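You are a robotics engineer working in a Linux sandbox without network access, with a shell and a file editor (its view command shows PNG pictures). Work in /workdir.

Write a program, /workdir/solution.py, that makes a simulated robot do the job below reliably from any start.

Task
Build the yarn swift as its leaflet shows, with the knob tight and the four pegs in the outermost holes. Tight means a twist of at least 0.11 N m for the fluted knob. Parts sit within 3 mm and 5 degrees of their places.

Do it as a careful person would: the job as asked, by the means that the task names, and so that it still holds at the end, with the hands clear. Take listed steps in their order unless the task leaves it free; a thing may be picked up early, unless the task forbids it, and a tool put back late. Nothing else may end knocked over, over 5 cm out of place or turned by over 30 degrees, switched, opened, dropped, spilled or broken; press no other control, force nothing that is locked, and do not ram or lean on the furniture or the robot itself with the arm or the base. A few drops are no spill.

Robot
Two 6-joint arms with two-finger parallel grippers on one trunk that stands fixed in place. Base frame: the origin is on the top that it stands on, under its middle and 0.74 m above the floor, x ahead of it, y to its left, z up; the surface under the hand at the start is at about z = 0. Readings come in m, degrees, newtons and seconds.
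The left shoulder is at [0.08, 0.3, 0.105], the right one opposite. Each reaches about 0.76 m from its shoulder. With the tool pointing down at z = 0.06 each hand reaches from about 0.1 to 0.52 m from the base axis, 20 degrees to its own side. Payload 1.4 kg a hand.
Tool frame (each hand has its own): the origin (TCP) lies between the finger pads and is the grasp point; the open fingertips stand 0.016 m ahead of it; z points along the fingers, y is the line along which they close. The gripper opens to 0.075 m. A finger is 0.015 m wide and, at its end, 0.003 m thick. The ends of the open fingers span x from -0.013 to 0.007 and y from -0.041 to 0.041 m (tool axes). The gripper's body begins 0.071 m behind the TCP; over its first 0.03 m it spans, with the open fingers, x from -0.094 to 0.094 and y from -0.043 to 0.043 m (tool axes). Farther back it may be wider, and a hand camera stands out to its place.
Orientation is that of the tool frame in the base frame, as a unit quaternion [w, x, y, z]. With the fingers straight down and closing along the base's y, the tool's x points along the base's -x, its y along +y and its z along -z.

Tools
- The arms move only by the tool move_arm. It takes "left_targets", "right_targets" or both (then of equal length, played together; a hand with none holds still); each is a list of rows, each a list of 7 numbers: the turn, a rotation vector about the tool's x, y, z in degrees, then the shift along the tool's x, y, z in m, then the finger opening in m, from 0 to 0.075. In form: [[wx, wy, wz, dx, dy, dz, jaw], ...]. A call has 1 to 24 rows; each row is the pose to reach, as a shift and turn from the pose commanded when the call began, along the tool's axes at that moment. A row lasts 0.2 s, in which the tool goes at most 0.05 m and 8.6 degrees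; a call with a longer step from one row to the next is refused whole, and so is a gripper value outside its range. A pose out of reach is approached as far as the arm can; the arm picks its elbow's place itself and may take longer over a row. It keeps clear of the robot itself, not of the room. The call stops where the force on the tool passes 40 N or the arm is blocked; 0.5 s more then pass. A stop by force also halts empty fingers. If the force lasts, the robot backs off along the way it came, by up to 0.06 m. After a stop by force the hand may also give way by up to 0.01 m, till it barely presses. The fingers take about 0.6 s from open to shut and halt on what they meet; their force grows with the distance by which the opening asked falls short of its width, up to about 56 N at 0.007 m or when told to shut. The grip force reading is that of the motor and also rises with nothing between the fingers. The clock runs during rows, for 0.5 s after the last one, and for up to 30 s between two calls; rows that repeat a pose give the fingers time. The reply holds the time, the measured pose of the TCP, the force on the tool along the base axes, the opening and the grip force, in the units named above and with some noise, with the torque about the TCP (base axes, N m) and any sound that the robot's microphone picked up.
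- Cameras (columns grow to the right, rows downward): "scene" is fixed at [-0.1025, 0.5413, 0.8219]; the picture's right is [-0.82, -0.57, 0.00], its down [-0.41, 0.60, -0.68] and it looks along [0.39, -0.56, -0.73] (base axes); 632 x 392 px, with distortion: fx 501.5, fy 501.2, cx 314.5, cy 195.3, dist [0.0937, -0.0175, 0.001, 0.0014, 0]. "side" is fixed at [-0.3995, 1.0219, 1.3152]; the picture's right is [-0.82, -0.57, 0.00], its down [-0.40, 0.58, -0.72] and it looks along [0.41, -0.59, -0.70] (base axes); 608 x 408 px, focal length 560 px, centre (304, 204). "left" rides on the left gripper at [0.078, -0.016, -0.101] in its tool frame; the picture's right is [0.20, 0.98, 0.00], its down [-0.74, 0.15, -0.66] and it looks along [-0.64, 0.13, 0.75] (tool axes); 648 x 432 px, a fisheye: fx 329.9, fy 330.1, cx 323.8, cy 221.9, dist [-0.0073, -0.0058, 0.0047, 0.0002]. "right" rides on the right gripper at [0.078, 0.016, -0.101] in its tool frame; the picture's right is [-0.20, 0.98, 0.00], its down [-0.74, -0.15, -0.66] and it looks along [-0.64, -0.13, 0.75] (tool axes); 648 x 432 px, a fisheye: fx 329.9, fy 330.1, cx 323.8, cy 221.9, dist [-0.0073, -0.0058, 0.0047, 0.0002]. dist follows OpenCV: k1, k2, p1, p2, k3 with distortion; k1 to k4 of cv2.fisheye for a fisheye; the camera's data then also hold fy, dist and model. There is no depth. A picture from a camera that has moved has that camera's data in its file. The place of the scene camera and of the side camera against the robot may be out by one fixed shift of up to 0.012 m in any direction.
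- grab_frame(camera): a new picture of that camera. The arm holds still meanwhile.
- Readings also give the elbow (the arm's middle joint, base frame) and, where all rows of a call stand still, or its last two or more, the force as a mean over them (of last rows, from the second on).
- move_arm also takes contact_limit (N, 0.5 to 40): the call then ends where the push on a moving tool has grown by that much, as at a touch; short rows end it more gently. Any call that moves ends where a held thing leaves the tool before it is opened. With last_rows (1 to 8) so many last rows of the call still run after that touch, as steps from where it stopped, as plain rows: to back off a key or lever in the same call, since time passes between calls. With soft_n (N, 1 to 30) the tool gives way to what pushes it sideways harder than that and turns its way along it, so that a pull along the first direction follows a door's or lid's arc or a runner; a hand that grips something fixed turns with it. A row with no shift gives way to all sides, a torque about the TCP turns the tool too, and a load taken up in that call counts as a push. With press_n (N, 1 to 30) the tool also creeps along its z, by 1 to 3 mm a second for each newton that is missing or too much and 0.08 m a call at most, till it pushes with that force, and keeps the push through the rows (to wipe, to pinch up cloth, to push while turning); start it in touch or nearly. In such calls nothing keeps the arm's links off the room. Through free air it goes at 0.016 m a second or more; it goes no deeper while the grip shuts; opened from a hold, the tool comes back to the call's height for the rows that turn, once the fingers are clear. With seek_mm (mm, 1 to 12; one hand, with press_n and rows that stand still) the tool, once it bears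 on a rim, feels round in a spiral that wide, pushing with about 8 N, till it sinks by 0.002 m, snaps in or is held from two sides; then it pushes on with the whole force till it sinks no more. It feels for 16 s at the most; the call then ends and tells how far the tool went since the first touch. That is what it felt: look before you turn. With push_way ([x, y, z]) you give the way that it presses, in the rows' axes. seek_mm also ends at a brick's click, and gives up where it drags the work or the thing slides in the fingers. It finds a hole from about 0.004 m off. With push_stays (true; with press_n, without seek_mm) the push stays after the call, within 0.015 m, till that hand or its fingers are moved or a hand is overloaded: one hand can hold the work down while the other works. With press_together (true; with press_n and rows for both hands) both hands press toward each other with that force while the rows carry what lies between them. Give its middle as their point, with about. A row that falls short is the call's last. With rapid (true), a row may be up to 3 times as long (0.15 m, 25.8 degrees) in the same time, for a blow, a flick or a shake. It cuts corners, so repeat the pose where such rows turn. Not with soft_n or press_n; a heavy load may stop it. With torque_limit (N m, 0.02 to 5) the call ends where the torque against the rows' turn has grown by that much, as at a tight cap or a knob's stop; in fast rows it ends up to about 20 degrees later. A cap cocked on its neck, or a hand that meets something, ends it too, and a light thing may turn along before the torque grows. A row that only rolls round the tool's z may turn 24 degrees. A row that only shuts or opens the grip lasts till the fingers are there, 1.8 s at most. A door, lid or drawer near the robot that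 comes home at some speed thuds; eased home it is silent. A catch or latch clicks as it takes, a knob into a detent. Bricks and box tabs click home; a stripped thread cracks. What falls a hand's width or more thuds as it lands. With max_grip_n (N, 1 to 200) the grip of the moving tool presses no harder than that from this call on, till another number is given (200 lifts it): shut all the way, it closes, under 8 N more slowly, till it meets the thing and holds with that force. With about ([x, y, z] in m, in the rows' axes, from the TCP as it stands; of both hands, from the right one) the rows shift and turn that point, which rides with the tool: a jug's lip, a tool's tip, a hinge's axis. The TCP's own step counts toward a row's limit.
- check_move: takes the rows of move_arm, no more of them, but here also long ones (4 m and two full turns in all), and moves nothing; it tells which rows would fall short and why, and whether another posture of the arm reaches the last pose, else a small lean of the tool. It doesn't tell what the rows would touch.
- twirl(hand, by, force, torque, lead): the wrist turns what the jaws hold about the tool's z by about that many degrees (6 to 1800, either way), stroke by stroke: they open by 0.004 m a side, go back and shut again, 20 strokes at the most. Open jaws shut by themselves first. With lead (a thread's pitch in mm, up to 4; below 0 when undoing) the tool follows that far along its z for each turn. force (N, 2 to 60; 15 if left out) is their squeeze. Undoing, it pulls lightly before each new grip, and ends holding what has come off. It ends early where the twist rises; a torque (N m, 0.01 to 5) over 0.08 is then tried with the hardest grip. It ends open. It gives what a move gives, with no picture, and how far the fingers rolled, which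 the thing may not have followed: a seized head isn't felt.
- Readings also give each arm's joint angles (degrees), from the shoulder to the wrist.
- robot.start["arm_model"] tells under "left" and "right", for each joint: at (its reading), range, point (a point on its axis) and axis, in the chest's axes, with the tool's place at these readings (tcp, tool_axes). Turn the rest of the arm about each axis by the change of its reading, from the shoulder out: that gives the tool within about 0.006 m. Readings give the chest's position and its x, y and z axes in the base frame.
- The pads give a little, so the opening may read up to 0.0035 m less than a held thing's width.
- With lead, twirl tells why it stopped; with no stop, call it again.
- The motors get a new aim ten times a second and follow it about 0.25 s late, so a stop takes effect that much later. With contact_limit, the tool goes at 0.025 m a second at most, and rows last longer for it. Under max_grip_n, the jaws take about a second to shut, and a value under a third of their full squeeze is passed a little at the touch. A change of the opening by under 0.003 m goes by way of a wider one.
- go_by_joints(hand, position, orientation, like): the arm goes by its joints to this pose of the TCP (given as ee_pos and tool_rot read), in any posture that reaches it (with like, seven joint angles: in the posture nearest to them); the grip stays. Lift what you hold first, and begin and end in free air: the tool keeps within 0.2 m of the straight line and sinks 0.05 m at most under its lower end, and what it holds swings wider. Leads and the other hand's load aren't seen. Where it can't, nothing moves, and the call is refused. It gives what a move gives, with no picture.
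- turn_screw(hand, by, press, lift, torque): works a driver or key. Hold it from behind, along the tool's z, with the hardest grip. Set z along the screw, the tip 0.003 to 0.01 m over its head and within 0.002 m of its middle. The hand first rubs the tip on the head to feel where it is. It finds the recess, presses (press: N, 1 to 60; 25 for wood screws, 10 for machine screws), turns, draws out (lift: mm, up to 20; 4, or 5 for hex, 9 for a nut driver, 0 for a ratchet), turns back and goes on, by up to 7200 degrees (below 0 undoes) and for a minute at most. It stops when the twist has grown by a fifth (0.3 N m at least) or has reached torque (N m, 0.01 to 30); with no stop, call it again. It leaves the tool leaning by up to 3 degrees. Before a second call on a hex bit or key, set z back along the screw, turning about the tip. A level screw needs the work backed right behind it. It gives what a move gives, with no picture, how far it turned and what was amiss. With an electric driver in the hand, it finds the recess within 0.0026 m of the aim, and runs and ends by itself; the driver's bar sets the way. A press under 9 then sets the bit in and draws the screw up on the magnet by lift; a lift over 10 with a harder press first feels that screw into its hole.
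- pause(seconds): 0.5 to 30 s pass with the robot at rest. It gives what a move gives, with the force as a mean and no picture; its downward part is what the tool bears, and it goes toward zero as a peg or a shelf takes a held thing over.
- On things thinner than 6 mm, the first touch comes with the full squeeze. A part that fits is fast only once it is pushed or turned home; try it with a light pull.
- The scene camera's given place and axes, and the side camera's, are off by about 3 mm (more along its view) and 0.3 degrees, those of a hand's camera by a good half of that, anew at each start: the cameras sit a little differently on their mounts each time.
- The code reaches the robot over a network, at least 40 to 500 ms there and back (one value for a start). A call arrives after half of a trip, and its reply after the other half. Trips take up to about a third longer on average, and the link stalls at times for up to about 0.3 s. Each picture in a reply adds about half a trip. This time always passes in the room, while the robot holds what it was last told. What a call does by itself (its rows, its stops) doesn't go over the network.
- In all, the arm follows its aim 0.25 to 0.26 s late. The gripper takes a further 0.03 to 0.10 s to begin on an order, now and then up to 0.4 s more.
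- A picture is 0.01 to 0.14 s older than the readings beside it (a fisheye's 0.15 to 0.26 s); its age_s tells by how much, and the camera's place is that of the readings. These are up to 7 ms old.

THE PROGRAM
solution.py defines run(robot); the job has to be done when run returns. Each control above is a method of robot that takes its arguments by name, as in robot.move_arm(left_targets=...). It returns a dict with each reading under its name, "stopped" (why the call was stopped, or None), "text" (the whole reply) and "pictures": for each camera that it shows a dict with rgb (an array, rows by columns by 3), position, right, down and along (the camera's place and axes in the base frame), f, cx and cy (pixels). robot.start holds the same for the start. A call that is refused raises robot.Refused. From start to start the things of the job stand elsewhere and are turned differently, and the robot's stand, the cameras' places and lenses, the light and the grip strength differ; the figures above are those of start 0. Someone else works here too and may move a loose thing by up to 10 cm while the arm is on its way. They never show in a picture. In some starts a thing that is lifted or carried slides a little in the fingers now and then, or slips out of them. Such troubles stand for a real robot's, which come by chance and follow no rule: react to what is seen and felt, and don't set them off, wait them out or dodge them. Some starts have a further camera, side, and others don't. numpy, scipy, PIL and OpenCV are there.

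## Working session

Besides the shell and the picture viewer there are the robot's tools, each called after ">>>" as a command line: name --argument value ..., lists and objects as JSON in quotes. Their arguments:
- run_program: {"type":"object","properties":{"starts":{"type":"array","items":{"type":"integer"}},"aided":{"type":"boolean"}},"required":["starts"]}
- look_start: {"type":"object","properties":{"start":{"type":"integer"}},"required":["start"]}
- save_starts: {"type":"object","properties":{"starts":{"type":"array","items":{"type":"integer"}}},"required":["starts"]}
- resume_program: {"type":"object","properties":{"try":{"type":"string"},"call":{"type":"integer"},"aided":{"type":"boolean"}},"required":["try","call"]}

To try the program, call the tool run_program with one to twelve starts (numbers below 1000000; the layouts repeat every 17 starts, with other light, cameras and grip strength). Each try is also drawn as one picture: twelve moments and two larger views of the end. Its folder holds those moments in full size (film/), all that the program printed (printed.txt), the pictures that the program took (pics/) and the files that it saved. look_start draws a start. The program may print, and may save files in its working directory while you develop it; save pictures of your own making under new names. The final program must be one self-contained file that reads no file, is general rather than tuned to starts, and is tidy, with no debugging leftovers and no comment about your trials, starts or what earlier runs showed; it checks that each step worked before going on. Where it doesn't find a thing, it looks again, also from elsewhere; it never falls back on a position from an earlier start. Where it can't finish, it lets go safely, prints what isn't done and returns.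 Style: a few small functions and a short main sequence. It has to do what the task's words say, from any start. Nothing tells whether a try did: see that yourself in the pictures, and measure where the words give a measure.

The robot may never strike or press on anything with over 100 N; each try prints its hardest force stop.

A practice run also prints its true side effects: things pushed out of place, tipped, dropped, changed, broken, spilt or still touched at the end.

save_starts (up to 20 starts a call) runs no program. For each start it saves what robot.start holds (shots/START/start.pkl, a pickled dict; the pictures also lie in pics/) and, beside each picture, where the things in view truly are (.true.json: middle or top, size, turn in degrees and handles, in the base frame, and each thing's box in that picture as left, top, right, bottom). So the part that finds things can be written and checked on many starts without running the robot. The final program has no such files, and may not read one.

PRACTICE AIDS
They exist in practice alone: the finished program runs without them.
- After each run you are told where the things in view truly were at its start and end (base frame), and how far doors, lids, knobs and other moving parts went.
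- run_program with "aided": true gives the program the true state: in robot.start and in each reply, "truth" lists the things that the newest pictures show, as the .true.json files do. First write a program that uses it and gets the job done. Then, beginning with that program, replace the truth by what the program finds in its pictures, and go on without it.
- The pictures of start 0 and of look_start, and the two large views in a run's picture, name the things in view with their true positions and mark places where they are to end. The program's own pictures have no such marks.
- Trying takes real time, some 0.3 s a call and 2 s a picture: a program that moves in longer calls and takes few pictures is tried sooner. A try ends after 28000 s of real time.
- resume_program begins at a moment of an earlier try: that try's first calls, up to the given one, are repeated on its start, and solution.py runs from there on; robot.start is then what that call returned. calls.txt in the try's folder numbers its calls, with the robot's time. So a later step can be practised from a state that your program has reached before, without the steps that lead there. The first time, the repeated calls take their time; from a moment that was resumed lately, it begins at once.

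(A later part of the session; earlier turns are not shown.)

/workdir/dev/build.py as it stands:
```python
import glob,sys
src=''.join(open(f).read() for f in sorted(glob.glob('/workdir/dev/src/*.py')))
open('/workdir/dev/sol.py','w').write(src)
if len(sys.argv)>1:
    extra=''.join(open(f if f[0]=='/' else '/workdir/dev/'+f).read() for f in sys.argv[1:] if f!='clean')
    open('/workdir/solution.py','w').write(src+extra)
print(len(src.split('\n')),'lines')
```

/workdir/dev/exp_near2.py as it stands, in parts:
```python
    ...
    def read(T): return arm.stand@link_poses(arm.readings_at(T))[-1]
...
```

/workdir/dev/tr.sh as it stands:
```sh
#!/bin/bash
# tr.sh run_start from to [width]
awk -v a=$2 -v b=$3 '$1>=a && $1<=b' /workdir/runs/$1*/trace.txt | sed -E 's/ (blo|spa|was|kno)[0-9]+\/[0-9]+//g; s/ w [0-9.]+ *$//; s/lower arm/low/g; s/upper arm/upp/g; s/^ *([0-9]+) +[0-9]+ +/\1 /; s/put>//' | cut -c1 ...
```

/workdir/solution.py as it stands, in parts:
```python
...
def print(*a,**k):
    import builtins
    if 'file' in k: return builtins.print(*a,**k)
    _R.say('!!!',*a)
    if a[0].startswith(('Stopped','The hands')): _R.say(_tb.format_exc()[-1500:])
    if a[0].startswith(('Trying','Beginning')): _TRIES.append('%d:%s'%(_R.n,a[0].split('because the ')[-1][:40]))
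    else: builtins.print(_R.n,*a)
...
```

```bash
cd /workdir/dev; ./tr.sh 045_start136 140 175 200; grep -n "!!!" ../runs/045_start136/trace.txt
```

```text
140 LOOK align foo89/40 low99/81 upp82/50 was*83/58 peg100/17 peg100/40 peg90/63 peg91/62  inhand [1.0 0.1 16.4] off [0.8 -0.2 38.5] washer err [-1.6 0.3 1.1] tilt 0.5/1 foot err [-1.3 1.4 0.6] tilt 0
141 r align>settle 3 tcp [278.7 -149.5 113.8] lag [0.0 -0.1 0.3 -0.3 0.1 0.1] miss [0.5 -0.4 0.8]
142 LOOK align foo92/40 low99/74 upp87/45 was*92/59 peg100/12 peg100/40 peg88/62 peg93/62  inhand [1.2 0.1 16.1] off [-0.1 -0.6 29.0] washer err [-2.5 0.9 1.6] tilt 0.3/1 foot err [-1.3 1.5 0.6] tilt 
143 r align>settle 3 tcp [279.1 -149.1 112.5] lag [0.1 -0.1 0.0 0.1 0.0 0.1] miss [0.8 -0.2 -0.2]
144 r slide_down 4 tcp [279.1 -148.5 99.4] lag [0.1 0.1 0.2 0.0 -0.1 0.2] miss [0.8 0.4 1.1]
145 LOOK slide_down foo88/40 low99/77 upp97/40 was*87/49 peg100/36 peg98/50 peg87/63  inhand [1.3 0.1 15.9] off [0.7 0.1 15.1] washer err [-2.7 0.7 1.7] tilt 0.4/1 foot err [-1.4 1.6 0.6] tilt 0.2/0
146 r slide_down 5 tcp [278.0 -148.9 85.4] lag [0.1 0.3 0.6 -0.8 -0.1 -0.2] miss [-0.4 -0.2 4.0]
147 LOOK slide_down foo93/40 low97/77 upp94/40 was*88/49 peg100/26 peg100/47 peg87/62  inhand [1.5 0.3 15.5] off [-0.5 -0.4 1.5] washer err [-3.1 0.2 2.1] tilt 1.4/1 foot err [-1.5 1.6 0.6] tilt 0.2/0
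148 r  3 tcp [278.1 -149.1 85.8] lag [0.0 0.0 0.0 -0.0 -0.0 0.0] miss [-0.0 -0.1 0.2]
149 r set_jaw 3 tcp [278.0 -149.1 86.0] lag [0.0 -0.1 0.1 -0.2 -0.0 0.0] miss [-0.1 -0.1 0.3]
150 r rise 5 tcp [277.7 -149.8 121.7] lag [0.0 -0.2 -0.3 0.2 0.0 0.0] miss [-0.2 -0.5 -2.2]
151 LOOK check_seat foo89/40 low99/59 upp98/40 peg100/18 peg100/40 peg88/63 peg91/62 washer err [-2.6 0.2 1.8] tilt 2.6/0 foot err [-1.4 1.4 0.6] tilt 0.2/0
151 SITE 0.18/1 [0.0 0.0 -0.6]
151 === PICK knob right [434.9 -214.0 -0.5] posture [12.91 0.38 0.02 -103.80 -20.07 -0.03]
152 r pick>travel 23 tcp [434.4 -214.2 70.3] lag [0.1 0.3 -0.3 0.2 0.0 0.2] miss [-0.1 -1.0 0.7]
153 LOOK pick foo70/40 low99/53 upp95/124 knob err [7.9 -73.1 -0.5] tilt 0.1/0
153 FIND knob True 1 [0.86] [426.3 -140.5 -0.0]
153 !!! Trying again, because the knob is not where it was.
154 r recover>set_jaw 3 tcp [433.8 -213.6 70.4] lag [0.1 0.3 -0.2 0.2 0.1 0.1] miss [-0.0 -0.5 0.8]
155 r recover>rise 3 tcp [433.6 -213.7 76.8] lag [-0.0 -0.2 -0.3 0.3 0.1 -0.1] miss [-0.2 -0.2 -2.7]
155 !!! Beginning the step anew, because no hand can bring the knob to its place.
155 === DRAG knob [426.3 -140.5 -0.0] by [-4.2 43.8 -0.0 0.0 0.0 0.0]
156 r drag>drag>travel 14 tcp [441.7 -232.2 107.2] lag [0.2 0.4 -0.3 0.1 -0.4 -0.1] miss [-0.6 -0.4 1.7]
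157 r drag>drag>travel 14 tcp [426.2 -140.8 60.1] lag [0.1 -0.5 0.2 -0.1 -0.0 -0.4] miss [0.2 -0.4 -2.8]
158 LOOK drag>drag foo95/40 low98/65 upp92/121 knob err [-1.7 -0.7 -0.0] tilt 0.0/0
159 r drag>drag>settle 3 tcp [426.0 -141.5 53.2] lag [-0.0 -0.2 0.3 -0.2 0.2 0.1] miss [0.7 0.2 0.2]
160 LOOK drag>drag foo97/40 low99/50 upp96/124 knob err [-1.9 -0.9 0.0] tilt 0.0/0
161 r drag>drag>settle 4 tcp [426.0 -141.7 29.1] lag [0.0 -0.1 0.5 -0.3 0.1 -0.4] miss [0.9 0.4 1.1]
162 r drag>drag>settle 4 tcp [424.9 -141.3 28.0] lag [-0.1 0.0 -0.0 0.1 0.0 -0.0] miss [-0.2 0.7 0.1]
163 r drag>drag>set_jaw 3 tcp [425.1 -141.8 27.8] lag [-0.0 0.0 -0.1 0.1 0.0 -0.0] miss [-0.0 0.2 -0.1]
164 r drag>drag 10 tcp [438.4 -99.1 32.0] lag [0.1 0.2 -0.2 0.0 -0.2 -0.1] miss [-0.2 -0.6 0.2]
165 r drag>drag 3 tcp [439.1 -98.9 31.7] lag [0.1 -0.1 0.1 0.1 -0.0 -0.1] miss [0.7 0.1 -0.3]
166 r drag>drag>set_jaw 3 tcp [439.2 -99.1 31.8] lag [0.1 -0.1 0.1 0.1 -0.0 -0.1] miss [0.8 -0.1 -0.2]
167 r drag>drag>rise 5 tcp [439.1 -100.1 63.3] lag [0.1 -0.3 -0.3 0.3 -0.0 0.0] miss [-0.1 -0.9 -3.5]
168 LOOK drag>drag foo95/40 low98/66 upp89/101 knob err [-1.6 -0.1 -0.0] tilt 0.0/0
168 SITE 0.00/1 [0.0 0.0 -0.6]
168 === PICK knob right [443.4 -99.1 -0.0] posture [27.65 0.43 0.02 41.14 0.01 0.00]
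169 r pick>travel 6 tcp [443.4 -99.5 70.8] lag [-0.0 0.3 -0.2 0.2 0.1 0.1] miss [0.3 -0.0 1.0]
170 LOOK pick foo73/40 low86/79 upp97/98 peg100/6 knob err [-2.4 -0.1 -0.0] tilt 0.0/0
171 r pick>settle 4 tcp [442.2 -99.3 43.2] lag [-0.1 -0.3 0.1 -0.1 0.2 -0.3] miss [-0.6 0.1 -1.7]
172 LOOK pick foo58/40 low77/40 upp91/110 knob err [-2.3 0.2 -0.0] tilt 0.0/0
173 r pick>settle 4 tcp [442.5 -99.9 20.1] lag [0.1 0.3 -0.5 0.3 0.1 -0.1] miss [-0.3 -1.1 0.2]
174 r pick>settle 4 tcp [443.7 -99.4 21.1] lag [0.1 0.2 -0.1 0.2 0.0 -0.1] miss [1.0 -0.7 1.2]
175 r pick>settle 4 tcp [442.8 -99.2 19.8] lag [0.1 0.4 -0.5 0.5 0.1 -0.1] miss [0.1 -0.4 -0.1]
163:153   272 !!! Trying again, because the knob is not where it was.
166:155   276 !!! Beginning the step anew, because no hand can bring the knob to its place.
465:424   849 !!! The yarn swift is built.
467:425   854 !!! retries 2 153:knob is not where it was. 155:Beginning the step anew, because no hand calls 425 sim 854 real 1459
```

```bash
cd /workdir/dev; ./tr.sh 045_start209 385 470 250 | grep -v "settle" 
```

```text
386 r plug_in 4 tcp [473.3 -62.6 173.9] lag [0.2 0.2 -0.4 0.2 -0.0 -0.2] miss [1.9 0.7 0.9]
387 LOOK plug_in low100/42 peg*89/60  inhand [56.9 -0.5 98.0] off [3.0 0.2 14.1] peg err [-0.9 -2.2 1.3] tilt 0.3/0 low err [-1.3 0.1 -0.8] tilt 1.9/3 yaw 0.0
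388 r plug_in>rise 4 tcp [472.8 -62.4 201.3] lag [0.1 1.1 -1.6 0.7 0.2 -0.3] miss [-0.5 0.2 2.3]
389 LOOK plug_in>align low100/27 peg*95/60  inhand [57.1 -0.4 97.9] off [2.5 -0.5 34.4] peg err [-1.3 -1.0 1.6] tilt 0.6/0 low err [-0.1 0.1 0.2] tilt 0.1/0 yaw 0.3
396 LOOK plug_in>align low97/39 peg*96/60  inhand [56.9 -0.5 97.9] off [-1.1 -0.3 21.2] peg err [-0.8 -1.6 1.4] tilt 0.2/0 low err [-0.5 0.2 0.2] tilt 0.1/0 yaw 0.3
404 r plug_in 4 tcp [469.0 -60.8 172.7] lag [0.2 0.4 -0.6 0.2 0.1 -0.3] miss [-0.6 0.4 -0.1]
405 LOOK plug_in low95/41 peg*94/60  inhand [57.1 -0.5 97.8] off [-1.1 -0.4 14.8] peg err [-1.6 -1.0 1.2] tilt 0.4/1 low err [-1.7 0.3 -0.8] tilt 2.5/3 yaw -0.6
406 r plug_in>rise 4 tcp [467.2 -61.6 198.8] lag [0.4 1.0 -1.5 0.5 -0.3 -0.2] miss [-1.7 -0.9 1.0]
407 LOOK plug_in>align low100/35 peg*93/60  inhand [57.1 -0.4 97.8] off [-3.1 -1.3 32.1] peg err [-1.3 -0.7 1.3] tilt 0.5/0 low err [-0.7 -1.0 0.2] tilt 0.1/0 yaw -0.2
415 LOOK plug_in>align low100/37 peg*91/60  inhand [57.1 -0.5 97.7] off [-0.3 2.9 23.7] peg err [-0.6 -2.4 1.9] tilt 0.3/0 low err [0.1 -2.6 0.2] tilt 0.1/0 yaw -0.1
423 LOOK plug_in>align low97/39 peg*91/60  inhand [57.2 -0.4 97.6] off [-0.5 0.0 20.6] peg err [-0.2 -3.0 1.8] tilt 0.1/1 low err [0.4 -1.7 0.2] tilt 0.1/0 yaw -0.4
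425 r plug_in 4 tcp [473.1 -61.4 174.8] lag [0.2 0.2 -0.5 0.2 -0.1 -0.2] miss [1.0 0.4 2.1]
426 LOOK plug_in low97/41 peg*92/60  inhand [57.1 -0.4 97.7] off [2.2 1.7 14.3] peg err [-0.6 -3.3 1.4] tilt 0.6/0 low err [-0.9 -1.1 -0.8] tilt 1.7/2 yaw -0.7
427 r plug_in>rise 4 tcp [471.4 -62.1 202.9] lag [0.2 1.3 -2.2 0.9 -0.1 -0.4] miss [-1.6 -0.8 3.0]
428 LOOK plug_in>align low100/26 peg*98/60  inhand [57.1 -0.4 97.6] off [0.7 1.0 36.3] peg err [-1.0 -2.8 1.5] tilt 1.0/0 low err [0.2 -1.0 0.2] tilt 0.1/0 yaw -0.6
433 LOOK plug_in>align low100/38 peg*94/60  inhand [57.0 -0.4 97.6] off [-0.6 -2.1 20.8] peg err [-0.8 -1.9 2.0] tilt 0.2/1 low err [-0.0 -1.0 0.2] tilt 0.1/0 yaw -0.3
441 r plug_in 5 tcp [470.2 -61.5 175.4] lag [0.2 0.8 -1.5 0.6 0.5 -0.2] miss [-0.6 -0.2 2.8]
442 LOOK plug_in low100/41 peg*89/60  inhand [57.1 -0.4 97.6] off [0.5 -1.1 14.4] peg err [-1.5 -1.9 2.0] tilt 0.6/0 low err [-2.0 -0.1 -0.8] tilt 1.5/2 yaw -0.5
443 r plug_in>rise 4 tcp [469.0 -63.1 205.3] lag [0.4 0.7 -0.8 0.0 0.1 -0.2] miss [-1.2 -1.6 4.8]
443 !!! Trying again, because the peg does not find its hole.
444 r recover>rise 3 tcp [468.0 -63.7 212.2] lag [0.3 0.9 -1.4 0.6 0.2 -0.3] miss [-1.0 -0.7 3.7]
444 === PUT peg right [469.7 -61.8 53.5] posture [30.18 0.48 0.17 1.15 29.46 0.19]
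445 r travel 6 tcp [470.9 -62.1 201.3] lag [0.4 0.9 -1.7 0.8 0.2 -0.2] miss [-0.2 -1.2 2.7]
446 LOOK plug_in>align low100/31 peg*100/60  inhand [57.1 -0.4 97.6] off [-0.3 -1.6 34.7] peg err [-2.4 -0.8 1.9] tilt 0.5/0 low err [-0.4 -2.3 0.2] tilt 0.1/0 yaw 0.4
454 LOOK plug_in>align low100/38 peg*88/59  inhand [57.1 -0.4 97.5] off [-0.5 0.4 21.1] peg err [-2.4 -1.7 1.3] tilt 0.2/1 low err [-0.5 -2.5 0.2] tilt 0.1/0 yaw 0.4
461 r plug_in 4 tcp [472.4 -59.9 172.0] lag [0.3 0.1 -0.3 0.1 0.0 -0.5] miss [0.5 0.3 -0.6]
462 LOOK plug_in low92/40 peg*96/59  inhand [57.3 -0.4 97.4] off [0.7 2.0 14.0] peg err [-1.4 -2.8 1.7] tilt 0.1/1 low err [-1.8 -1.8 -0.8] tilt 2.4/3 yaw -0.3
463 r plug_in>rise 4 tcp [471.9 -59.8 194.6] lag [0.2 0.8 -1.7 0.9 0.2 -0.5] miss [-0.5 0.2 -2.4]
464 LOOK plug_in>align low100/34 peg*93/59  inhand [57.3 -0.3 97.4] off [-1.2 1.3 28.0] peg err [-1.2 -2.7 1.3] tilt 0.2/1 low err [-0.1 -3.6 0.2] tilt 0.1/0 yaw 0.5
```

```bash
cd /workdir/dev; export OMP_NUM_THREADS=1 OPENBLAS_NUM_THREADS=1; python build.py; python lint.py; python build.py clean; cmp ../solution.py versions/v11.py && cp ../solution.py versions/final_v11.py; grep -n -i -E "debug|truth|open\(|pickle|TODO|start [0-9]|trial" ../solution.py; grep -n "print(" ../solution.py; sed -n 1,40p ../solution.py; awk 'length>120' ../solution.py | wc -l; python -c "print([ (s,s%17) for s in (1005,1007,1010,1012,1014,1003,1004,1006,1008,1009,1011,1013)])"
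```

```text
2012 lines
unused top run
2012 lines
808:                if max(trials, key=itemgetter(0))[0] < 0.85:
810:                    trials.append((self.try_place(part, pose, views), part.pose, self.belief.save()))
811:            return max(trials, key=itemgetter(0))
814:        trials = [(0.55, last_place, self.belief.save())]
826:        return best is not trials[0]
640:def footprint(solid, yaw, widening):
658:        inside, around = footprint(solid, yaw, 0), footprint(solid, yaw, 0.02)
1823:            print(f"Trying again, because {trouble}.")
1944:            print(f"Trying again, because {trouble}.")
1976:            print(f"Beginning the step anew, because {trouble}.")
1987:            print(f"The hands are not clear, because {trouble}.")
2008:        print("The yarn swift is built.")
2010:        print(f"Stopped, because {trouble}. Not done: {', '.join(left_to_do)}.")
"""Builds the yarn swift: spacer, crossed arms, washer and knob on the bolt, then the four pegs.

One Kalman filter holds the errors of both robot arms and the poses of all parts. It is fed by
fitting the outlines of the parts to the pictures of the hand cameras. Grips and paths are chosen
against that model, and every step is looked at before the next one begins.
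Lengths are in metres, angles in degrees, and poses are 4 x 4 matrices.
"""
from itertools import compress, islice
from operator import itemgetter

import cv2
import numpy as np
from numpy.linalg import inv, norm
from scipy.optimize import linear_sum_assignment
from scipy.spatial.distance import cdist
from scipy.spatial.transform import Rotation


class Trouble(Exception):
    """A step did not go as planned."""


# ---------------------------------------------------------------- poses and arm kinematics

X, Y, Z = range(3)


def shift(x=0.0, y=0.0, z=0.0):
    offset = np.stack(np.broadcast_arrays(x, y, z), -1)
    pose = np.tile(np.eye(4), offset.shape[:-1] + (1, 1))
    pose[..., :3, 3] = offset
    return pose


def turn(axis, degrees):
    angle, i, j = np.radians(degrees), (axis + 1) % 3, (axis + 2) % 3
    pose = np.tile(np.eye(4), np.shape(angle) + (1, 1))
    pose[..., i, i] = pose[..., j, j] = np.cos(angle)
    pose[..., j, i], pose[..., i, j] = np.sin(angle), -np.sin(angle)
    return pose
0
[(1005, 2), (1007, 4), (1010, 7), (1012, 9), (1014, 11), (1003, 0), (1004, 1), (1006, 3), (1008, 5), (1009, 6), (1011, 8), (1013, 10)]
```

```bash
cd /workdir/dev; sed -n 795,830p ../solution.py; grep -n "candidates\|finds" ../solution.py; grep -n "#" ../solution.py | grep -v "# -----"
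```

```text
        leans, counts = origin(pose)[Z] > 0.002, np.zeros(2)
        part.reset(self.table, pose, (self.LEANING if leans else self.LYING) + spread(rz=20 * (part is self.knob)))
        ranges = np.array([norm(origin(view.recall()) - origin(pose)) for view in views])
        for k in np.argsort(ranges):
            traces = digest(self.belief, views[k], self.riders(part), self.known())
            counts += (ranges.min() / ranges[k]) ** 2 * support(of_part(traces, part))
        return counts[0] / (counts[1] + 5 + 40 * leans) - 0.1 * leans

    def find(self, part, views):
        """Looks for a part on the table in these pictures; tells whether it is there. A long part may seem
        to fit with its holes one place off, so it is also tried shifted along."""
        def try_all(poses):
            for pose in poses:
                if max(trials, key=itemgetter(0))[0] < 0.85:
                    self.belief.restore(without)
                    trials.append((self.try_place(part, pose, views), part.pose, self.belief.save()))
            return max(trials, key=itemgetter(0))

        last_place = laid_flat(part.pose)
        trials = [(0.55, last_place, self.belief.save())]
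        part.reset(None, last_place, spread())
        without = self.belief.save()
        places = likely_places(part, heading_of(last_place), views, self.known())
        best = try_all(places + [last_place])
        if best[0] < 0.7 and part in (self.lower, self.upper) and self.room and len(views) > 1:
            self.belief.restore(without)
            best = try_all(list(leaning_places(part, places[:3], views, self.known())))
        if part.is_long:
            best = try_all(best[1] @ shift(np.array([0.04, -0.04, 0.08, -0.08, 0.02, -0.02, 0.12, -0.12])))
        self.belief.restore(best[2])
        self.return_to_now()
        return best is not trials[0]

    def second_guess(self, part, view, steps, deviation, margin=0.15):
        """If a part fits a picture badly, moves it by the step, in its parent's axes, that fits clearly better."""
        view.recall()
1518:            raise Trouble(f"the {self.arm.name} arm finds no free path")
1573:    """Draws both hands up and in, looks over the table with each, and finds the parts and the walls."""
1628:    """If the last picture does not show a thing on the table as it was, finds out where it is now."""
388:BLEED = 0.6  # pixels by which blur carries an edge to its dark side, for each unit of contrast
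499:            fit = np.maximum(fit, 0.4)  # seen from so low, its glossy top mirrors the room
1878:WRIST_GIVE, FIRM_TWIST = 5.7, 0.4  # degrees for each N m, and N m
2009:    except Exception as trouble:  # whatever the cause, the hands still have to let go
```

```bash
cd /workdir/dev; export OMP_NUM_THREADS=1 OPENBLAS_NUM_THREADS=1; grep -n "\bfits\b" src/40_search*.py; sed -i 's/\btrials\b/rivals/g' src/40_search*.py; python build.py; python lint.py; cp sol.py versions/v11.py; python build.py clean; cp ../solution.py versions/final_v11.py; grep -n "rivals" ../solution.py; python -c "
import ast;ast.parse(open('/workdir/solution.py').read())"; tail -5 ../solution.py
```

```text
218:        """If a part fits a picture badly, moves it by the step, in its parent's axes, that fits clearly better."""
2012 lines
unused top run
2012 lines
808:                if max(rivals, key=itemgetter(0))[0] < 0.85:
810:                    rivals.append((self.try_place(part, pose, views), part.pose, self.belief.save()))
811:            return max(rivals, key=itemgetter(0))
814:        rivals = [(0.55, last_place, self.belief.save())]
826:        return best is not rivals[0]
            del left_to_do[0]
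        print("The yarn swift is built.")
    except Exception as trouble:  # whatever the cause, the hands still have to let go
        print(f"Stopped, because {trouble}. Not done: {', '.join(left_to_do)}.")
    let_go(world, hands)
```

>>> run_program --starts '[1005,1007,1010,1012,1014,1003,1004,1006,1008,1009,1011,1013]' --aided false

```text
start 1005: the program ran to its end; ended at 205 s after 87 calls; force stops 0; side effects: none; picture: runs/046_start1005/film.png
truly, at the start (base frame, m): swift foot middle [0.408, -0.046, 0.045], turned -117.0 degrees; thick spacer middle [0.399, -0.2, 0.011], turned -107.0 degrees; nylon washer middle [0.325, -0.215, 0.004], turned 68.0 degrees; lower swift arm middle [0.364, 0.295, 0.01], turned -3.0 degrees; upper swift arm middle [0.375, -0.319, 0.01], turned 173.0 degrees; swift peg middle [0.247, 0.167, 0.072], turned -104.0 degrees; swift peg middle [0.291, 0.156, 0.072], turned -104.0 degrees; swift peg middle [0.334, 0.145, 0.072], turned -104.0 degrees; swift peg middle [0.378, 0.134, 0.072], turned -104.0 degrees; fluted knob middle [0.26, 0.022, 0.013], turned 84.0 degrees; tulip bloom middle [0.4, 0.45, 0.02], turned -90.0 degrees; peg block middle [0.313, 0.151, 0.012], turned -104.0 degrees; tulip bloom middle [0.3, 0.45, 0.02], turned -90.0 degrees; tulip bloom middle [0.35, 0.525, 0.02], turned -90.0 degrees; tulip bloom middle [0.45, 0.525, 0.02], turned -90.0 degrees; tulip bloom middle [0.25, 0.525, 0.02], turned -90.0 degrees
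truly, at the end (base frame, m): swift foot middle [0.332, -0.091, 0.045], turned -118.0 degrees; thick spacer middle [0.331, -0.091, 0.037], turned -162.0 degrees; nylon washer middle [0.325, -0.215, 0.004], turned 68.0 degrees; lower swift arm middle [0.364, 0.295, 0.01], turned -3.0 degrees; upper swift arm middle [0.375, -0.319, 0.01], turned 173.0 degrees; swift peg middle [0.247, 0.167, 0.072], turned -104.0 degrees; swift peg middle [0.291, 0.156, 0.072], turned -104.0 degrees; swift peg middle [0.334, 0.145, 0.072], turned -104.0 degrees; swift peg middle [0.378, 0.134, 0.072], turned -104.0 degrees; fluted knob middle [0.26, 0.022, 0.013], turned 84.0 degrees; tulip bloom middle [0.25, 0.525, 0.02], turned -90.0 degrees; tulip bloom middle [0.3, 0.45, 0.02], turned -90.0 degrees; tulip bloom middle [0.35, 0.525, 0.02], turned -90.0 degrees; tulip bloom middle [0.4, 0.45, 0.02], turned -90.0 degrees; soil pad middle [0.245, 0.75, 0.026], turned -90.0 degrees; tulip bloom middle [0.45, 0.525, 0.02], turned -90.0 degrees
Trying again, because the spacer is not where it was.
Beginning the step anew, because no hand can bring the lower arm to its place.
Beginning the step anew, because no hand can bring the lower arm to its place.
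Stopped, because no hand can bring the lower arm to its place. Not done: the lower arm, the upper arm, the washer, the knob, the pegs.

start 1007: the program ran to its end; ended at 938 s after 421 calls; force stops 0; side effects: none; picture: runs/046_start1007/film.png
truly, at the start (base frame, m): swift foot middle [0.297, 0.186, 0.045], turned -17.0 degrees; thick spacer middle [0.194, 0.029, 0.011], turned 165.0 degrees; nylon washer middle [0.329, 0.05, 0.004], turned -93.0 degrees; lower swift arm middle [0.484, 0.338, 0.01], turned 94.0 degrees; upper swift arm middle [0.28, -0.103, 0.01], turned 4.0 degrees; swift peg middle [0.266, 0.394, 0.072], turned -95.0 degrees; swift peg middle [0.311, 0.39, 0.072], turned -95.0 degrees; swift peg middle [0.356, 0.386, 0.072], turned -95.0 degrees; swift peg middle [0.401, 0.382, 0.072], turned -95.0 degrees; fluted knob middle [0.431, -0.207, 0.013], turned 115.0 degrees; tulip bloom middle [0.25, 0.725, 0.02], turned -90.0 degrees; tulip bloom middle [0.3, 0.65, 0.02], turned -90.0 degrees; tulip bloom middle [0.35, 0.725, 0.02], turned -90.0 degrees; tulip bloom middle [0.4, 0.65, 0.02], turned -90.0 degrees; tulip bloom middle [0.45, 0.725, 0.02], turned -90.0 degrees; peg block middle [0.333, 0.388, 0.012], turned -95.0 degrees
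truly, at the end (base frame, m): swift foot middle [0.298, 0.189, 0.045], turned -20.0 degrees; thick spacer middle [0.297, 0.189, 0.037], turned 160.0 degrees; nylon washer middle [0.298, 0.189, 0.072], turned -82.0 degrees; lower swift arm middle [0.297, 0.19, 0.058], turned 35.0 degrees; upper swift arm middle [0.298, 0.19, 0.058], turned -56.0 degrees; swift peg middle [0.186, 0.355, 0.116], turned -116.0 degrees; swift peg middle [0.133, 0.076, 0.116], turned -145.0 degrees; swift peg middle [0.463, 0.303, 0.116], turned -100.0 degrees; swift peg middle [0.409, 0.024, 0.116], turned -101.0 degrees; fluted knob middle [0.298, 0.189, 0.09], turned 132.0 degrees; tulip bloom middle [0.3, 0.65, 0.02], turned -90.0 degrees; peg block middle [0.333, 0.388, 0.012], turned -95.0 degrees; tulip bloom middle [0.25, 0.725, 0.02], turned -90.0 degrees; tulip bloom middle [0.4, 0.65, 0.02], turned -90.0 degrees; tulip bloom middle [0.35, 0.725, 0.02], turned -90.0 degrees; tulip bloom middle [0.45, 0.725, 0.02], turned -90.0 degrees
The yarn swift is built.

start 1010: the program ran to its end; ended at 919 s after 446 calls; force stops 0; side effects: none; picture: runs/046_start1010/film.png
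truly, at the start (base frame, m): swift foot middle [0.265, -0.014, 0.045], turned -67.0 degrees; thick spacer middle [0.278, -0.169, 0.011], turned -12.0 degrees; nylon washer middle [0.362, -0.205, 0.004], turned 21.0 degrees; lower swift arm middle [0.408, 0.359, 0.01], turned 4.0 degrees; upper swift arm middle [0.459, -0.185, 0.01], turned -88.0 degrees; swift peg middle [0.255, 0.175, 0.072], turned -93.0 degrees; swift peg middle [0.3, 0.172, 0.072], turned -93.0 degrees; swift peg middle [0.345, 0.17, 0.072], turned -93.0 degrees; swift peg middle [0.39, 0.167, 0.072], turned -93.0 degrees; fluted knob middle [0.346, -0.355, 0.013], turned -147.0 degrees; peg block middle [0.323, 0.171, 0.012], turned -93.0 degrees; tulip bloom middle [0.4, 0.45, 0.02], turned -90.0 degrees; tulip bloom middle [0.3, 0.45, 0.02], turned -90.0 degrees; tulip bloom middle [0.35, 0.525, 0.02], turned -90.0 degrees; tulip bloom middle [0.45, 0.525, 0.02], turned -90.0 degrees; tulip bloom middle [0.25, 0.525, 0.02], turned -90.0 degrees
truly, at the end (base frame, m): swift foot middle [0.269, -0.012, 0.045], turned -72.0 degrees; thick spacer middle [0.269, -0.011, 0.037], turned -19.0 degrees; nylon washer middle [0.27, -0.011, 0.072], turned 17.0 degrees; lower swift arm middle [0.269, -0.012, 0.058], turned 35.0 degrees; upper swift arm middle [0.269, -0.012, 0.058], turned -55.0 degrees; swift peg middle [0.383, -0.176, 0.116], turned -115.0 degrees; swift peg middle [0.105, -0.125, 0.116], turned 140.0 degrees; swift peg middle [0.155, 0.152, 0.116], turned -100.0 degrees; swift peg middle [0.433, 0.102, 0.116], turned -100.0 degrees; fluted knob middle [0.269, -0.012, 0.09], turned -140.0 degrees; tulip bloom middle [0.25, 0.525, 0.02], turned -90.0 degrees; tulip bloom middle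 [0.3, 0.45, 0.02], turned -90.0 degrees; tulip bloom middle [0.35, 0.525, 0.02], turned -90.0 degrees; tulip bloom middle [0.4, 0.45, 0.02], turned -90.0 degrees; soil pad middle [0.245, 0.75, 0.026], turned -90.0 degrees; tulip bloom middle [0.45, 0.525, 0.02], turned -90.0 degrees
The yarn swift is built.

start 1012: the program ran to its end; ended at 819 s after 454 calls; force stops 0; side effects: none; picture: runs/046_start1012/film.png
truly, at the start (base frame, m): swift foot middle [0.384, 0.199, 0.045], turned -97.0 degrees; thick spacer middle [0.165, 0.17, 0.011], turned -151.0 degrees; nylon washer middle [0.316, 0.022, 0.004], turned 84.0 degrees; lower swift arm middle [0.45, 0.531, 0.01], turned 12.0 degrees; upper swift arm middle [0.256, -0.139, 0.01], turned -18.0 degrees; swift peg middle [0.332, 0.372, 0.072], turned -99.0 degrees; swift peg middle [0.376, 0.365, 0.072], turned -99.0 degrees; swift peg middle [0.421, 0.358, 0.072], turned -99.0 degrees; swift peg middle [0.465, 0.351, 0.072], turned -99.0 degrees; fluted knob middle [0.222, 0.267, 0.013], turned -161.0 degrees; tulip bloom middle [0.3, 0.65, 0.02], turned -90.0 degrees; tulip bloom middle [0.25, 0.725, 0.02], turned -90.0 degrees; tulip bloom middle [0.35, 0.725, 0.02], turned -90.0 degrees; tulip bloom middle [0.4, 0.65, 0.02], turned -90.0 degrees; tulip bloom middle [0.45, 0.725, 0.02], turned -90.0 degrees; peg block middle [0.399, 0.361, 0.012], turned -99.0 degrees
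truly, at the end (base frame, m): swift foot middle [0.347, 0.217, 0.045], turned -94.0 degrees; thick spacer middle [0.348, 0.217, 0.037], turned -147.0 degrees; nylon washer middle [0.348, 0.217, 0.072], turned 91.0 degrees; lower swift arm middle [0.347, 0.217, 0.058], turned -54.0 degrees; upper swift arm middle [0.348, 0.217, 0.058], turned 36.0 degrees; swift peg middle [0.186, 0.099, 0.116], turned -155.0 degrees; swift peg middle [0.231, 0.379, 0.116], turned -99.0 degrees; swift peg middle [0.464, 0.055, 0.116], turned -129.0 degrees; swift peg middle [0.51, 0.334, 0.116], turned -101.0 degrees; fluted knob middle [0.347, 0.217, 0.09], turned 171.0 degrees; peg block middle [0.397, 0.362, 0.012], turned -99.0 degrees; tulip bloom middle [0.4, 0.65, 0.02], turned -90.0 degrees; tulip bloom middle [0.35, 0.725, 0.02], turned -90.0 degrees
The yarn swift is built.

start 1014: the program ran to its end; ended at 849 s after 425 calls; force stops 0; side effects: none; picture: runs/046_start1014/film.png
truly, at the start (base frame, m): swift foot middle [0.227, 0.0, 0.045], turned 176.0 degrees; thick spacer middle [0.194, -0.211, 0.011], turned 31.0 degrees; nylon washer middle [0.206, -0.134, 0.004], turned 72.0 degrees; lower swift arm middle [0.417, 0.286, 0.01], turned 4.0 degrees; upper swift arm middle [0.414, -0.219, 0.01], turned -96.0 degrees; swift peg middle [0.319, 0.139, 0.072], turned -82.0 degrees; swift peg middle [0.363, 0.145, 0.072], turned -82.0 degrees; swift peg middle [0.408, 0.152, 0.072], turned -82.0 degrees; swift peg middle [0.452, 0.159, 0.072], turned -82.0 degrees; fluted knob middle [0.504, -0.158, 0.013], turned -52.0 degrees; tulip bloom middle [0.4, 0.45, 0.02], turned -90.0 degrees; peg block middle [0.386, 0.149, 0.012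], turned -82.0 degrees; tulip bloom middle [0.3, 0.45, 0.02], turned -90.0 degrees; tulip bloom middle [0.35, 0.525, 0.02], turned -90.0 degrees; tulip bloom middle [0.45, 0.525, 0.02], turned -90.0 degrees; tulip bloom middle [0.25, 0.525, 0.02], turned -90.0 degrees
truly, at the end (base frame, m): swift foot middle [0.194, 0.036, 0.045], turned 175.0 degrees; thick spacer middle [0.194, 0.036, 0.037], turned 104.0 degrees; nylon washer middle [0.194, 0.037, 0.072], turned 69.0 degrees; lower swift arm middle [0.194, 0.037, 0.058], turned -32.0 degrees; upper swift arm middle [0.194, 0.037, 0.058], turned -123.0 degrees; swift peg middle [0.086, -0.132, 0.116], turned -78.0 degrees; swift peg middle [0.363, -0.07, 0.116], turned -107.0 degrees; swift peg middle [0.301, 0.205, 0.116], turned -105.0 degrees; swift peg middle [0.025, 0.143, 0.116], turned -121.0 degrees; fluted knob middle [0.194, 0.036, 0.09], turned -60.0 degrees; tulip bloom middle [0.25, 0.525, 0.02], turned -90.0 degrees; tulip bloom middle [0.3, 0.45, 0.02], turned -90.0 degrees; tulip bloom middle [0.35, 0.525, 0.02], turned -90.0 degrees; tulip bloom middle [0.4, 0.45, 0.02], turned -90.0 degrees; peg block middle [0.385, 0.149, 0.012], turned -81.0 degrees
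The yarn swift is built.

start 1003: the program ran to its end; ended at 836 s after 427 calls; force stops 0; side effects: none; picture: runs/046_start1003/film.png
truly, at the start (base frame, m): swift foot middle [0.279, -0.151, 0.045], turned 93.0 degrees; thick spacer middle [0.135, -0.175, 0.011], turned -39.0 degrees; nylon washer middle [0.151, -0.067, 0.004], turned 127.0 degrees; lower swift arm middle [0.444, 0.27, 0.01], turned 180.0 degrees; upper swift arm middle [0.389, -0.4, 0.01], turned -168.0 degrees; swift peg middle [0.124, 0.064, 0.072], turned -92.0 degrees; swift peg middle [0.169, 0.063, 0.072], turned -92.0 degrees; swift peg middle [0.214, 0.062, 0.072], turned -92.0 degrees; swift peg middle [0.259, 0.06, 0.072], turned -92.0 degrees; fluted knob middle [0.437, -0.215, 0.013], turned -81.0 degrees; tulip bloom middle [0.35, 0.4, 0.02], turned -90.0 degrees; tulip bloom middle [0.4, 0.475, 0.02], turned -90.0 degrees; tulip bloom middle [0.25, 0.4, 0.02], turned -90.0 degrees; tulip bloom middle [0.3, 0.475, 0.02], turned -90.0 degrees; tulip bloom middle [0.2, 0.475, 0.02], turned -90.0 degrees; leaflet middle [0.601, -0.067, 0.133], turned -90.0 degrees
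truly, at the end (base frame, m): swift foot middle [0.279, -0.15, 0.045], turned 92.0 degrees; thick spacer middle [0.279, -0.15, 0.037], turned -42.0 degrees; nylon washer middle [0.279, -0.15, 0.072], turned 130.0 degrees; lower swift arm middle [0.278, -0.15, 0.058], turned 86.0 degrees; upper swift arm middle [0.279, -0.15, 0.058], turned 176.0 degrees; swift peg middle [0.293, 0.049, 0.116], turned -110.0 degrees; swift peg middle [0.264, -0.35, 0.116], turned -125.0 degrees; swift peg middle [0.478, -0.163, 0.116], turned -95.0 degrees; swift peg middle [0.079, -0.136, 0.116], turned -35.0 degrees; fluted knob middle [0.279, -0.15, 0.09], turned -44.0 degrees; tulip bloom middle [0.2, 0.475, 0.02], turned -90.0 degrees; tulip bloom middle [0.25, 0.4, 0.02], turned -90.0 degrees; tulip bloom middle [0.3, 0.475, 0.02], turned -90.0 degrees; soil pad middle [0.195, 0.7, 0.026], turned -90.0 degrees; tulip bloom middle [0.35, 0.4, 0.02], turned -90.0 degrees; tulip bloom middle [0.4, 0.475, 0.02], turned -90.0 degrees
The yarn swift is built.

start 1004: the program ran to its end; ended at 835 s after 503 calls; force stops 0; side effects: none; picture: runs/046_start1004/film.png
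truly, at the start (base frame, m): swift foot middle [0.409, -0.296, 0.045], turned -7.0 degrees; thick spacer middle [0.169, -0.431, 0.011], turned 58.0 degrees; nylon washer middle [0.29, -0.471, 0.004], turned -108.0 degrees; lower swift arm middle [0.308, -0.024, 0.01], turned 2.0 degrees; upper swift arm middle [0.227, -0.532, 0.01], turned 179.0 degrees; swift peg middle [0.182, -0.151, 0.072], turned -89.0 degrees; swift peg middle [0.227, -0.15, 0.072], turned -89.0 degrees; swift peg middle [0.272, -0.15, 0.072], turned -89.0 degrees; swift peg middle [0.317, -0.149, 0.072], turned -89.0 degrees; fluted knob middle [0.279, -0.343, 0.013], turned 45.0 degrees; tulip bloom middle [0.35, 0.225, 0.02], turned -90.0 degrees; tulip bloom middle [0.45, 0.225, 0.02], turned -90.0 degrees; tulip bloom middle [0.4, 0.15, 0.02], turned -90.0 degrees; clay planter middle [0.37, 0.45, 0.023], turned -90.0 degrees; tulip bloom middle [0.25, 0.225, 0.02], turned -90.0 degrees; tulip bloom middle [0.3, 0.15, 0.02], turned -90.0 degrees
truly, at the end (base frame, m): swift foot middle [0.371, -0.371, 0.045], turned -7.0 degrees; thick spacer middle [0.371, -0.371, 0.037], turned 131.0 degrees; nylon washer middle [0.371, -0.371, 0.072], turned -134.0 degrees; lower swift arm middle [0.371, -0.371, 0.058], turned 27.0 degrees; upper swift arm middle [0.371, -0.371, 0.058], turned 117.0 degrees; swift peg middle [0.55, -0.281, 0.116], turned -77.0 degrees; swift peg middle [0.463, -0.549, 0.116], turned -108.0 degrees; swift peg middle [0.28, -0.193, 0.116], turned -108.0 degrees; swift peg middle [0.193, -0.461, 0.116], turned -139.0 degrees; fluted knob middle [0.371, -0.371, 0.09], turned 12.0 degrees; soil pad middle [0.245, 0.45, 0.026], turned -90.0 degrees; crochet toadstool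 middle [0.235, 0.675, 0.04], turned -90.0 degrees; tulip stem middle [0.276, 0.673, 0.074], turned -90.0 degrees; tulip stem middle [0.321, 0.674, 0.074], turned -90.0 degrees; clay planter middle [0.37, 0.45, 0.023], turned -90.0 degrees; tulip stem middle [0.359, 0.676, 0.074], turned -90.0 degrees
Trying again, because the right arm was stopped (stopped in row 6 (right hand): the held thing left the tool; the commanded pose is now the measured one).
The yarn swift is built.

start 1006: the program ran to its end; ended at 849 s after 441 calls; force stops 0; side effects: none; picture: runs/046_start1006/film.png
truly, at the start (base frame, m): swift foot middle [0.346, 0.014, 0.045], turned 105.0 degrees; thick spacer middle [0.164, -0.011, 0.011], turned 8.0 degrees; nylon washer middle [0.156, 0.152, 0.004], turned -91.0 degrees; lower swift arm middle [0.5, 0.386, 0.01], turned -167.0 degrees; upper swift arm middle [0.356, -0.223, 0.01], turned -2.0 degrees; swift peg middle [0.235, 0.161, 0.072], turned -76.0 degrees; swift peg middle [0.279, 0.172, 0.072], turned -76.0 degrees; swift peg middle [0.323, 0.183, 0.072], turned -76.0 degrees; swift peg middle [0.366, 0.193, 0.072], turned -76.0 degrees; fluted knob middle [0.497, 0.27, 0.013], turned -127.0 degrees; peg block middle [0.301, 0.177, 0.012], turned -76.0 degrees; tulip bloom middle [0.4, 0.55, 0.02], turned -90.0 degrees; tulip bloom middle [0.3, 0.55, 0.02], turned -90.0 degrees; leaflet middle [0.644, 0.08, 0.133], turned -90.0 degrees; tulip bloom middle [0.35, 0.625, 0.02], turned -90.0 degrees; tulip bloom middle [0.45, 0.625, 0.02], turned -90.0 degrees
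truly, at the end (base frame, m): swift foot middle [0.313, -0.02, 0.045], turned 109.0 degrees; thick spacer middle [0.314, -0.019, 0.037], turned 12.0 degrees; nylon washer middle [0.314, -0.02, 0.072], turned -26.0 degrees; lower swift arm middle [0.314, -0.02, 0.058], turned 154.0 degrees; upper swift arm middle [0.314, -0.019, 0.058], turned 64.0 degrees; swift peg middle [0.494, -0.107, 0.116], turned -71.0 degrees; swift peg middle [0.226, -0.199, 0.116], turned -87.0 degrees; swift peg middle [0.134, 0.067, 0.116], turned -131.0 degrees; swift peg middle [0.402, 0.16, 0.116], turned -91.0 degrees; fluted knob middle [0.313, -0.02, 0.09], turned -134.0 degrees; tulip bloom middle [0.3, 0.55, 0.02], turned -90.0 degrees; tulip bloom middle [0.25, 0.625, 0.02], turned -90.0 degrees; tulip bloom middle [0.35, 0.625, 0.02], turned -90.0 degrees; tulip bloom middle [0.4, 0.55, 0.02], turned -90.0 degrees; tulip bloom middle [0.45, 0.625, 0.02], turned -90.0 degrees; peg block middle [0.301, 0.177, 0.012], turned -76.0 degrees
The yarn swift is built.

start 1008: the program ran to its end; ended at 971 s after 500 calls; force stops 0; side effects: none; picture: runs/046_start1008/film.png
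truly, at the start (base frame, m): swift foot middle [0.261, -0.03, 0.045], turned -18.0 degrees; thick spacer middle [0.415, -0.093, 0.011], turned 52.0 degrees; nylon washer middle [0.483, -0.123, 0.004], turned 105.0 degrees; lower swift arm middle [0.139, 0.237, 0.01], turned 45.0 degrees; upper swift arm middle [0.488, -0.244, 0.01], turned 51.0 degrees; swift peg middle [0.138, 0.065, 0.072], turned -36.0 degrees; swift peg middle [0.165, 0.101, 0.072], turned -36.0 degrees; swift peg middle [0.192, 0.137, 0.072], turned -36.0 degrees; swift peg middle [0.218, 0.173, 0.072], turned -36.0 degrees; fluted knob middle [0.365, -0.225, 0.013], turned 35.0 degrees; leaflet middle [0.492, 0.157, 0.133], turned -38.0 degrees; peg block middle [0.178, 0.119, 0.012], turned -36.0 degrees; tulip bloom middle [0.0, 0.354, 0.02], turned -45.0 degrees; tulip bloom middle [-0.018, 0.442, 0.02], turned -45.0 degrees; tulip bloom middle [-0.071, 0.283, 0.02], turned -45.0 degrees; tulip bloom middle [-0.088, 0.371, 0.02], turned -45.0 degrees
truly, at the end (base frame, m): swift foot middle [0.292, -0.073, 0.045], turned -35.0 degrees; thick spacer middle [0.291, -0.073, 0.037], turned 35.0 degrees; nylon washer middle [0.292, -0.073, 0.072], turned 127.0 degrees; lower swift arm middle [0.292, -0.073, 0.058], turned -21.0 degrees; upper swift arm middle [0.292, -0.073, 0.058], turned 68.0 degrees; swift peg middle [0.477, -0.146, 0.116], turned -68.0 degrees; swift peg middle [0.106, 0.001, 0.116], turned -37.0 degrees; swift peg middle [0.218, -0.258, 0.116], turned -67.0 degrees; swift peg middle [0.365, 0.113, 0.116], turned -38.0 degrees; fluted knob middle [0.292, -0.073, 0.09], turned 27.0 degrees; tulip bloom middle [-0.018, 0.442, 0.02], turned -45.0 degrees; tulip bloom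 middle [0.0, 0.354, 0.02], turned -45.0 degrees; tulip bloom middle [-0.088, 0.371, 0.02], turned -45.0 degrees; tulip bloom middle [-0.071, 0.283, 0.02], turned -45.0 degrees; leaflet middle [-0.05, 0.727, 0.133], turned -45.0 degrees; peg block middle [0.178, 0.119, 0.012], turned -36.0 degrees
Trying again, because the left arm was stopped (left hand out of reach, approached as far as the arm can).
Trying again, because the washer had to be looked for.
Beginning the step anew, because no hand can bring the washer to its place.
The yarn swift is built.

start 1009: the program ran to its end; ended at 901 s after 472 calls; force stops 0; side effects: none; picture: runs/046_start1009/film.png
truly, at the start (base frame, m): swift foot middle [0.4, 0.031, 0.045], turned 44.0 degrees; thick spacer middle [0.232, 0.11, 0.011], turned -73.0 degrees; nylon washer middle [0.4, -0.23, 0.004], turned 154.0 degrees; lower swift arm middle [0.384, 0.338, 0.01], turned -178.0 degrees; upper swift arm middle [0.25, -0.137, 0.01], turned 4.0 degrees; swift peg middle [0.363, 0.195, 0.072], turned -88.0 degrees; swift peg middle [0.407, 0.197, 0.072], turned -88.0 degrees; swift peg middle [0.452, 0.198, 0.072], turned -88.0 degrees; swift peg middle [0.497, 0.2, 0.072], turned -88.0 degrees; fluted knob middle [0.18, -0.063, 0.013], turned -167.0 degrees; peg block middle [0.43, 0.197, 0.012], turned -88.0 degrees; tulip bloom middle [0.4, 0.55, 0.02], turned -90.0 degrees; tulip bloom middle [0.3, 0.55, 0.02], turned -90.0 degrees; leaflet middle [0.643, 0.057, 0.133], turned -90.0 degrees; tulip bloom middle [0.35, 0.625, 0.02], turned -90.0 degrees; tulip bloom middle [0.45, 0.625, 0.02], turned -90.0 degrees
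truly, at the end (base frame, m): swift foot middle [0.309, 0.08, 0.045], turned 47.0 degrees; thick spacer middle [0.309, 0.079, 0.037], turned -70.0 degrees; nylon washer middle [0.309, 0.08, 0.072], turned 156.0 degrees; lower swift arm middle [0.308, 0.08, 0.058], turned -163.0 degrees; upper swift arm middle [0.309, 0.08, 0.058], turned -73.0 degrees; swift peg middle [0.367, -0.111, 0.116], turned -117.0 degrees; swift peg middle [0.5, 0.138, 0.116], turned -87.0 degrees; swift peg middle [0.118, 0.022, 0.116], turned -149.0 degrees; swift peg middle [0.25, 0.271, 0.116], turned -89.0 degrees; fluted knob middle [0.309, 0.08, 0.09], turned -178.0 degrees; tulip bloom middle [0.3, 0.55, 0.02], turned -90.0 degrees; tulip bloom middle [0.25, 0.625, 0.02], turned -90.0 degrees; tulip bloom middle [0.35, 0.625, 0.02], turned -90.0 degrees; tulip bloom middle [0.4, 0.55, 0.02], turned -90.0 degrees; tulip bloom middle [0.45, 0.625, 0.02], turned -90.0 degrees; soil pad middle [0.245, 0.85, 0.026], turned -90.0 degrees
The yarn swift is built.

start 1011: the program ran to its end; ended at 888 s after 456 calls; force stops 0; side effects: none; picture: runs/046_start1011/film.png
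truly, at the start (base frame, m): swift foot middle [0.324, -0.116, 0.045], turned 5.0 degrees; thick spacer middle [0.192, -0.181, 0.011], turned -3.0 degrees; nylon washer middle [0.113, -0.172, 0.004], turned 112.0 degrees; lower swift arm middle [0.333, 0.189, 0.01], turned 8.0 degrees; upper swift arm middle [0.391, -0.39, 0.01], turned 4.0 degrees; swift peg middle [0.281, 0.06, 0.072], turned -98.0 degrees; swift peg middle [0.326, 0.054, 0.072], turned -98.0 degrees; swift peg middle [0.37, 0.048, 0.072], turned -98.0 degrees; swift peg middle [0.415, 0.041, 0.072], turned -98.0 degrees; fluted knob middle [0.312, -0.283, 0.013], turned -67.0 degrees; tulip bloom middle [0.4, 0.35, 0.02], turned -90.0 degrees; tulip bloom middle [0.3, 0.35, 0.02], turned -90.0 degrees; tulip bloom middle [0.35, 0.425, 0.02], turned -90.0 degrees; tulip bloom middle [0.45, 0.425, 0.02], turned -90.0 degrees; tulip bloom middle [0.25, 0.425, 0.02], turned -90.0 degrees; leaflet middle [0.595, -0.122, 0.133], turned -90.0 degrees
truly, at the end (base frame, m): swift foot middle [0.324, -0.116, 0.045], turned 5.0 degrees; thick spacer middle [0.324, -0.116, 0.037], turned 12.0 degrees; nylon washer middle [0.324, -0.116, 0.072], turned 111.0 degrees; lower swift arm middle [0.324, -0.116, 0.058], turned -44.0 degrees; upper swift arm middle [0.324, -0.115, 0.058], turned 46.0 degrees; swift peg middle [0.464, 0.028, 0.116], turned -104.0 degrees; swift peg middle [0.184, -0.258, 0.116], turned -133.0 degrees; swift peg middle [0.466, -0.256, 0.116], turned -117.0 degrees; swift peg middle [0.182, 0.024, 0.116], turned -119.0 degrees; fluted knob middle [0.324, -0.116, 0.09], turned -61.0 degrees; tulip bloom middle [0.25, 0.425, 0.02], turned -90.0 degrees; soil pad middle [0.245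, 0.65, 0.026], turned -90.0 degrees; tulip bloom middle [0.35, 0.425, 0.02], turned -90.0 degrees; tulip bloom middle [0.3, 0.35, 0.02], turned -90.0 degrees; clay planter middle [0.37, 0.65, 0.023], turned -90.0 degrees; tulip bloom middle [0.4, 0.35, 0.02], turned -90.0 degrees
The yarn swift is built.

start 1013: the program ran to its end; ended at 1104 s after 514 calls; force stops 0; side effects: none; picture: runs/046_start1013/film.png
truly, at the start (base frame, m): swift foot middle [0.405, 0.001, 0.045], turned -12.0 degrees; thick spacer middle [0.324, -0.194, 0.011], turned -100.0 degrees; nylon washer middle [0.24, 0.002, 0.004], turned -131.0 degrees; lower swift arm middle [0.366, 0.294, 0.01], turned -8.0 degrees; upper swift arm middle [0.414, -0.366, 0.01], turned 0.0 degrees; swift peg middle [0.306, 0.154, 0.072], turned -90.0 degrees; swift peg middle [0.351, 0.153, 0.072], turned -90.0 degrees; swift peg middle [0.396, 0.153, 0.072], turned -90.0 degrees; swift peg middle [0.441, 0.153, 0.072], turned -90.0 degrees; fluted knob middle [0.403, -0.2, 0.013], turned 136.0 degrees; peg block middle [0.374, 0.153, 0.012], turned -90.0 degrees; tulip bloom middle [0.4, 0.45, 0.02], turned -90.0 degrees; tulip bloom middle [0.3, 0.45, 0.02], turned -90.0 degrees; tulip bloom middle [0.35, 0.525, 0.02], turned -90.0 degrees; tulip bloom middle [0.45, 0.525, 0.02], turned -90.0 degrees; tulip bloom middle [0.25, 0.525, 0.02], turned -90.0 degrees
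truly, at the end (base frame, m): swift foot middle [0.33, 0.016, 0.045], turned -77.0 degrees; thick spacer middle [0.33, 0.016, 0.037], turned -166.0 degrees; nylon washer middle [0.331, 0.016, 0.072], turned 23.0 degrees; lower swift arm middle [0.331, 0.016, 0.058], turned -55.0 degrees; upper swift arm middle [0.33, 0.016, 0.058], turned 36.0 degrees; swift peg middle [0.447, -0.147, 0.116], turned 174.0 degrees; swift peg middle [0.492, 0.134, 0.116], turned -129.0 degrees; swift peg middle [0.215, 0.179, 0.116], turned -100.0 degrees; swift peg middle [0.169, -0.103, 0.116], turned 171.0 degrees; fluted knob middle [0.33, 0.016, 0.09], turned 144.0 degrees; tulip bloom middle [0.25, 0.525, 0.02], turned -90.0 degrees; tulip bloom middle [0.3, 0.45, 0.02], turned -90.0 degrees; tulip bloom middle [0.35, 0.525, 0.02], turned -90.0 degrees; tulip bloom middle [0.4, 0.45, 0.02], turned -90.0 degrees; soil pad middle [0.245, 0.75, 0.026], turned -90.0 degrees; tulip bloom middle [0.45, 0.525, 0.02], turned -90.0 degrees
The yarn swift is built.
```

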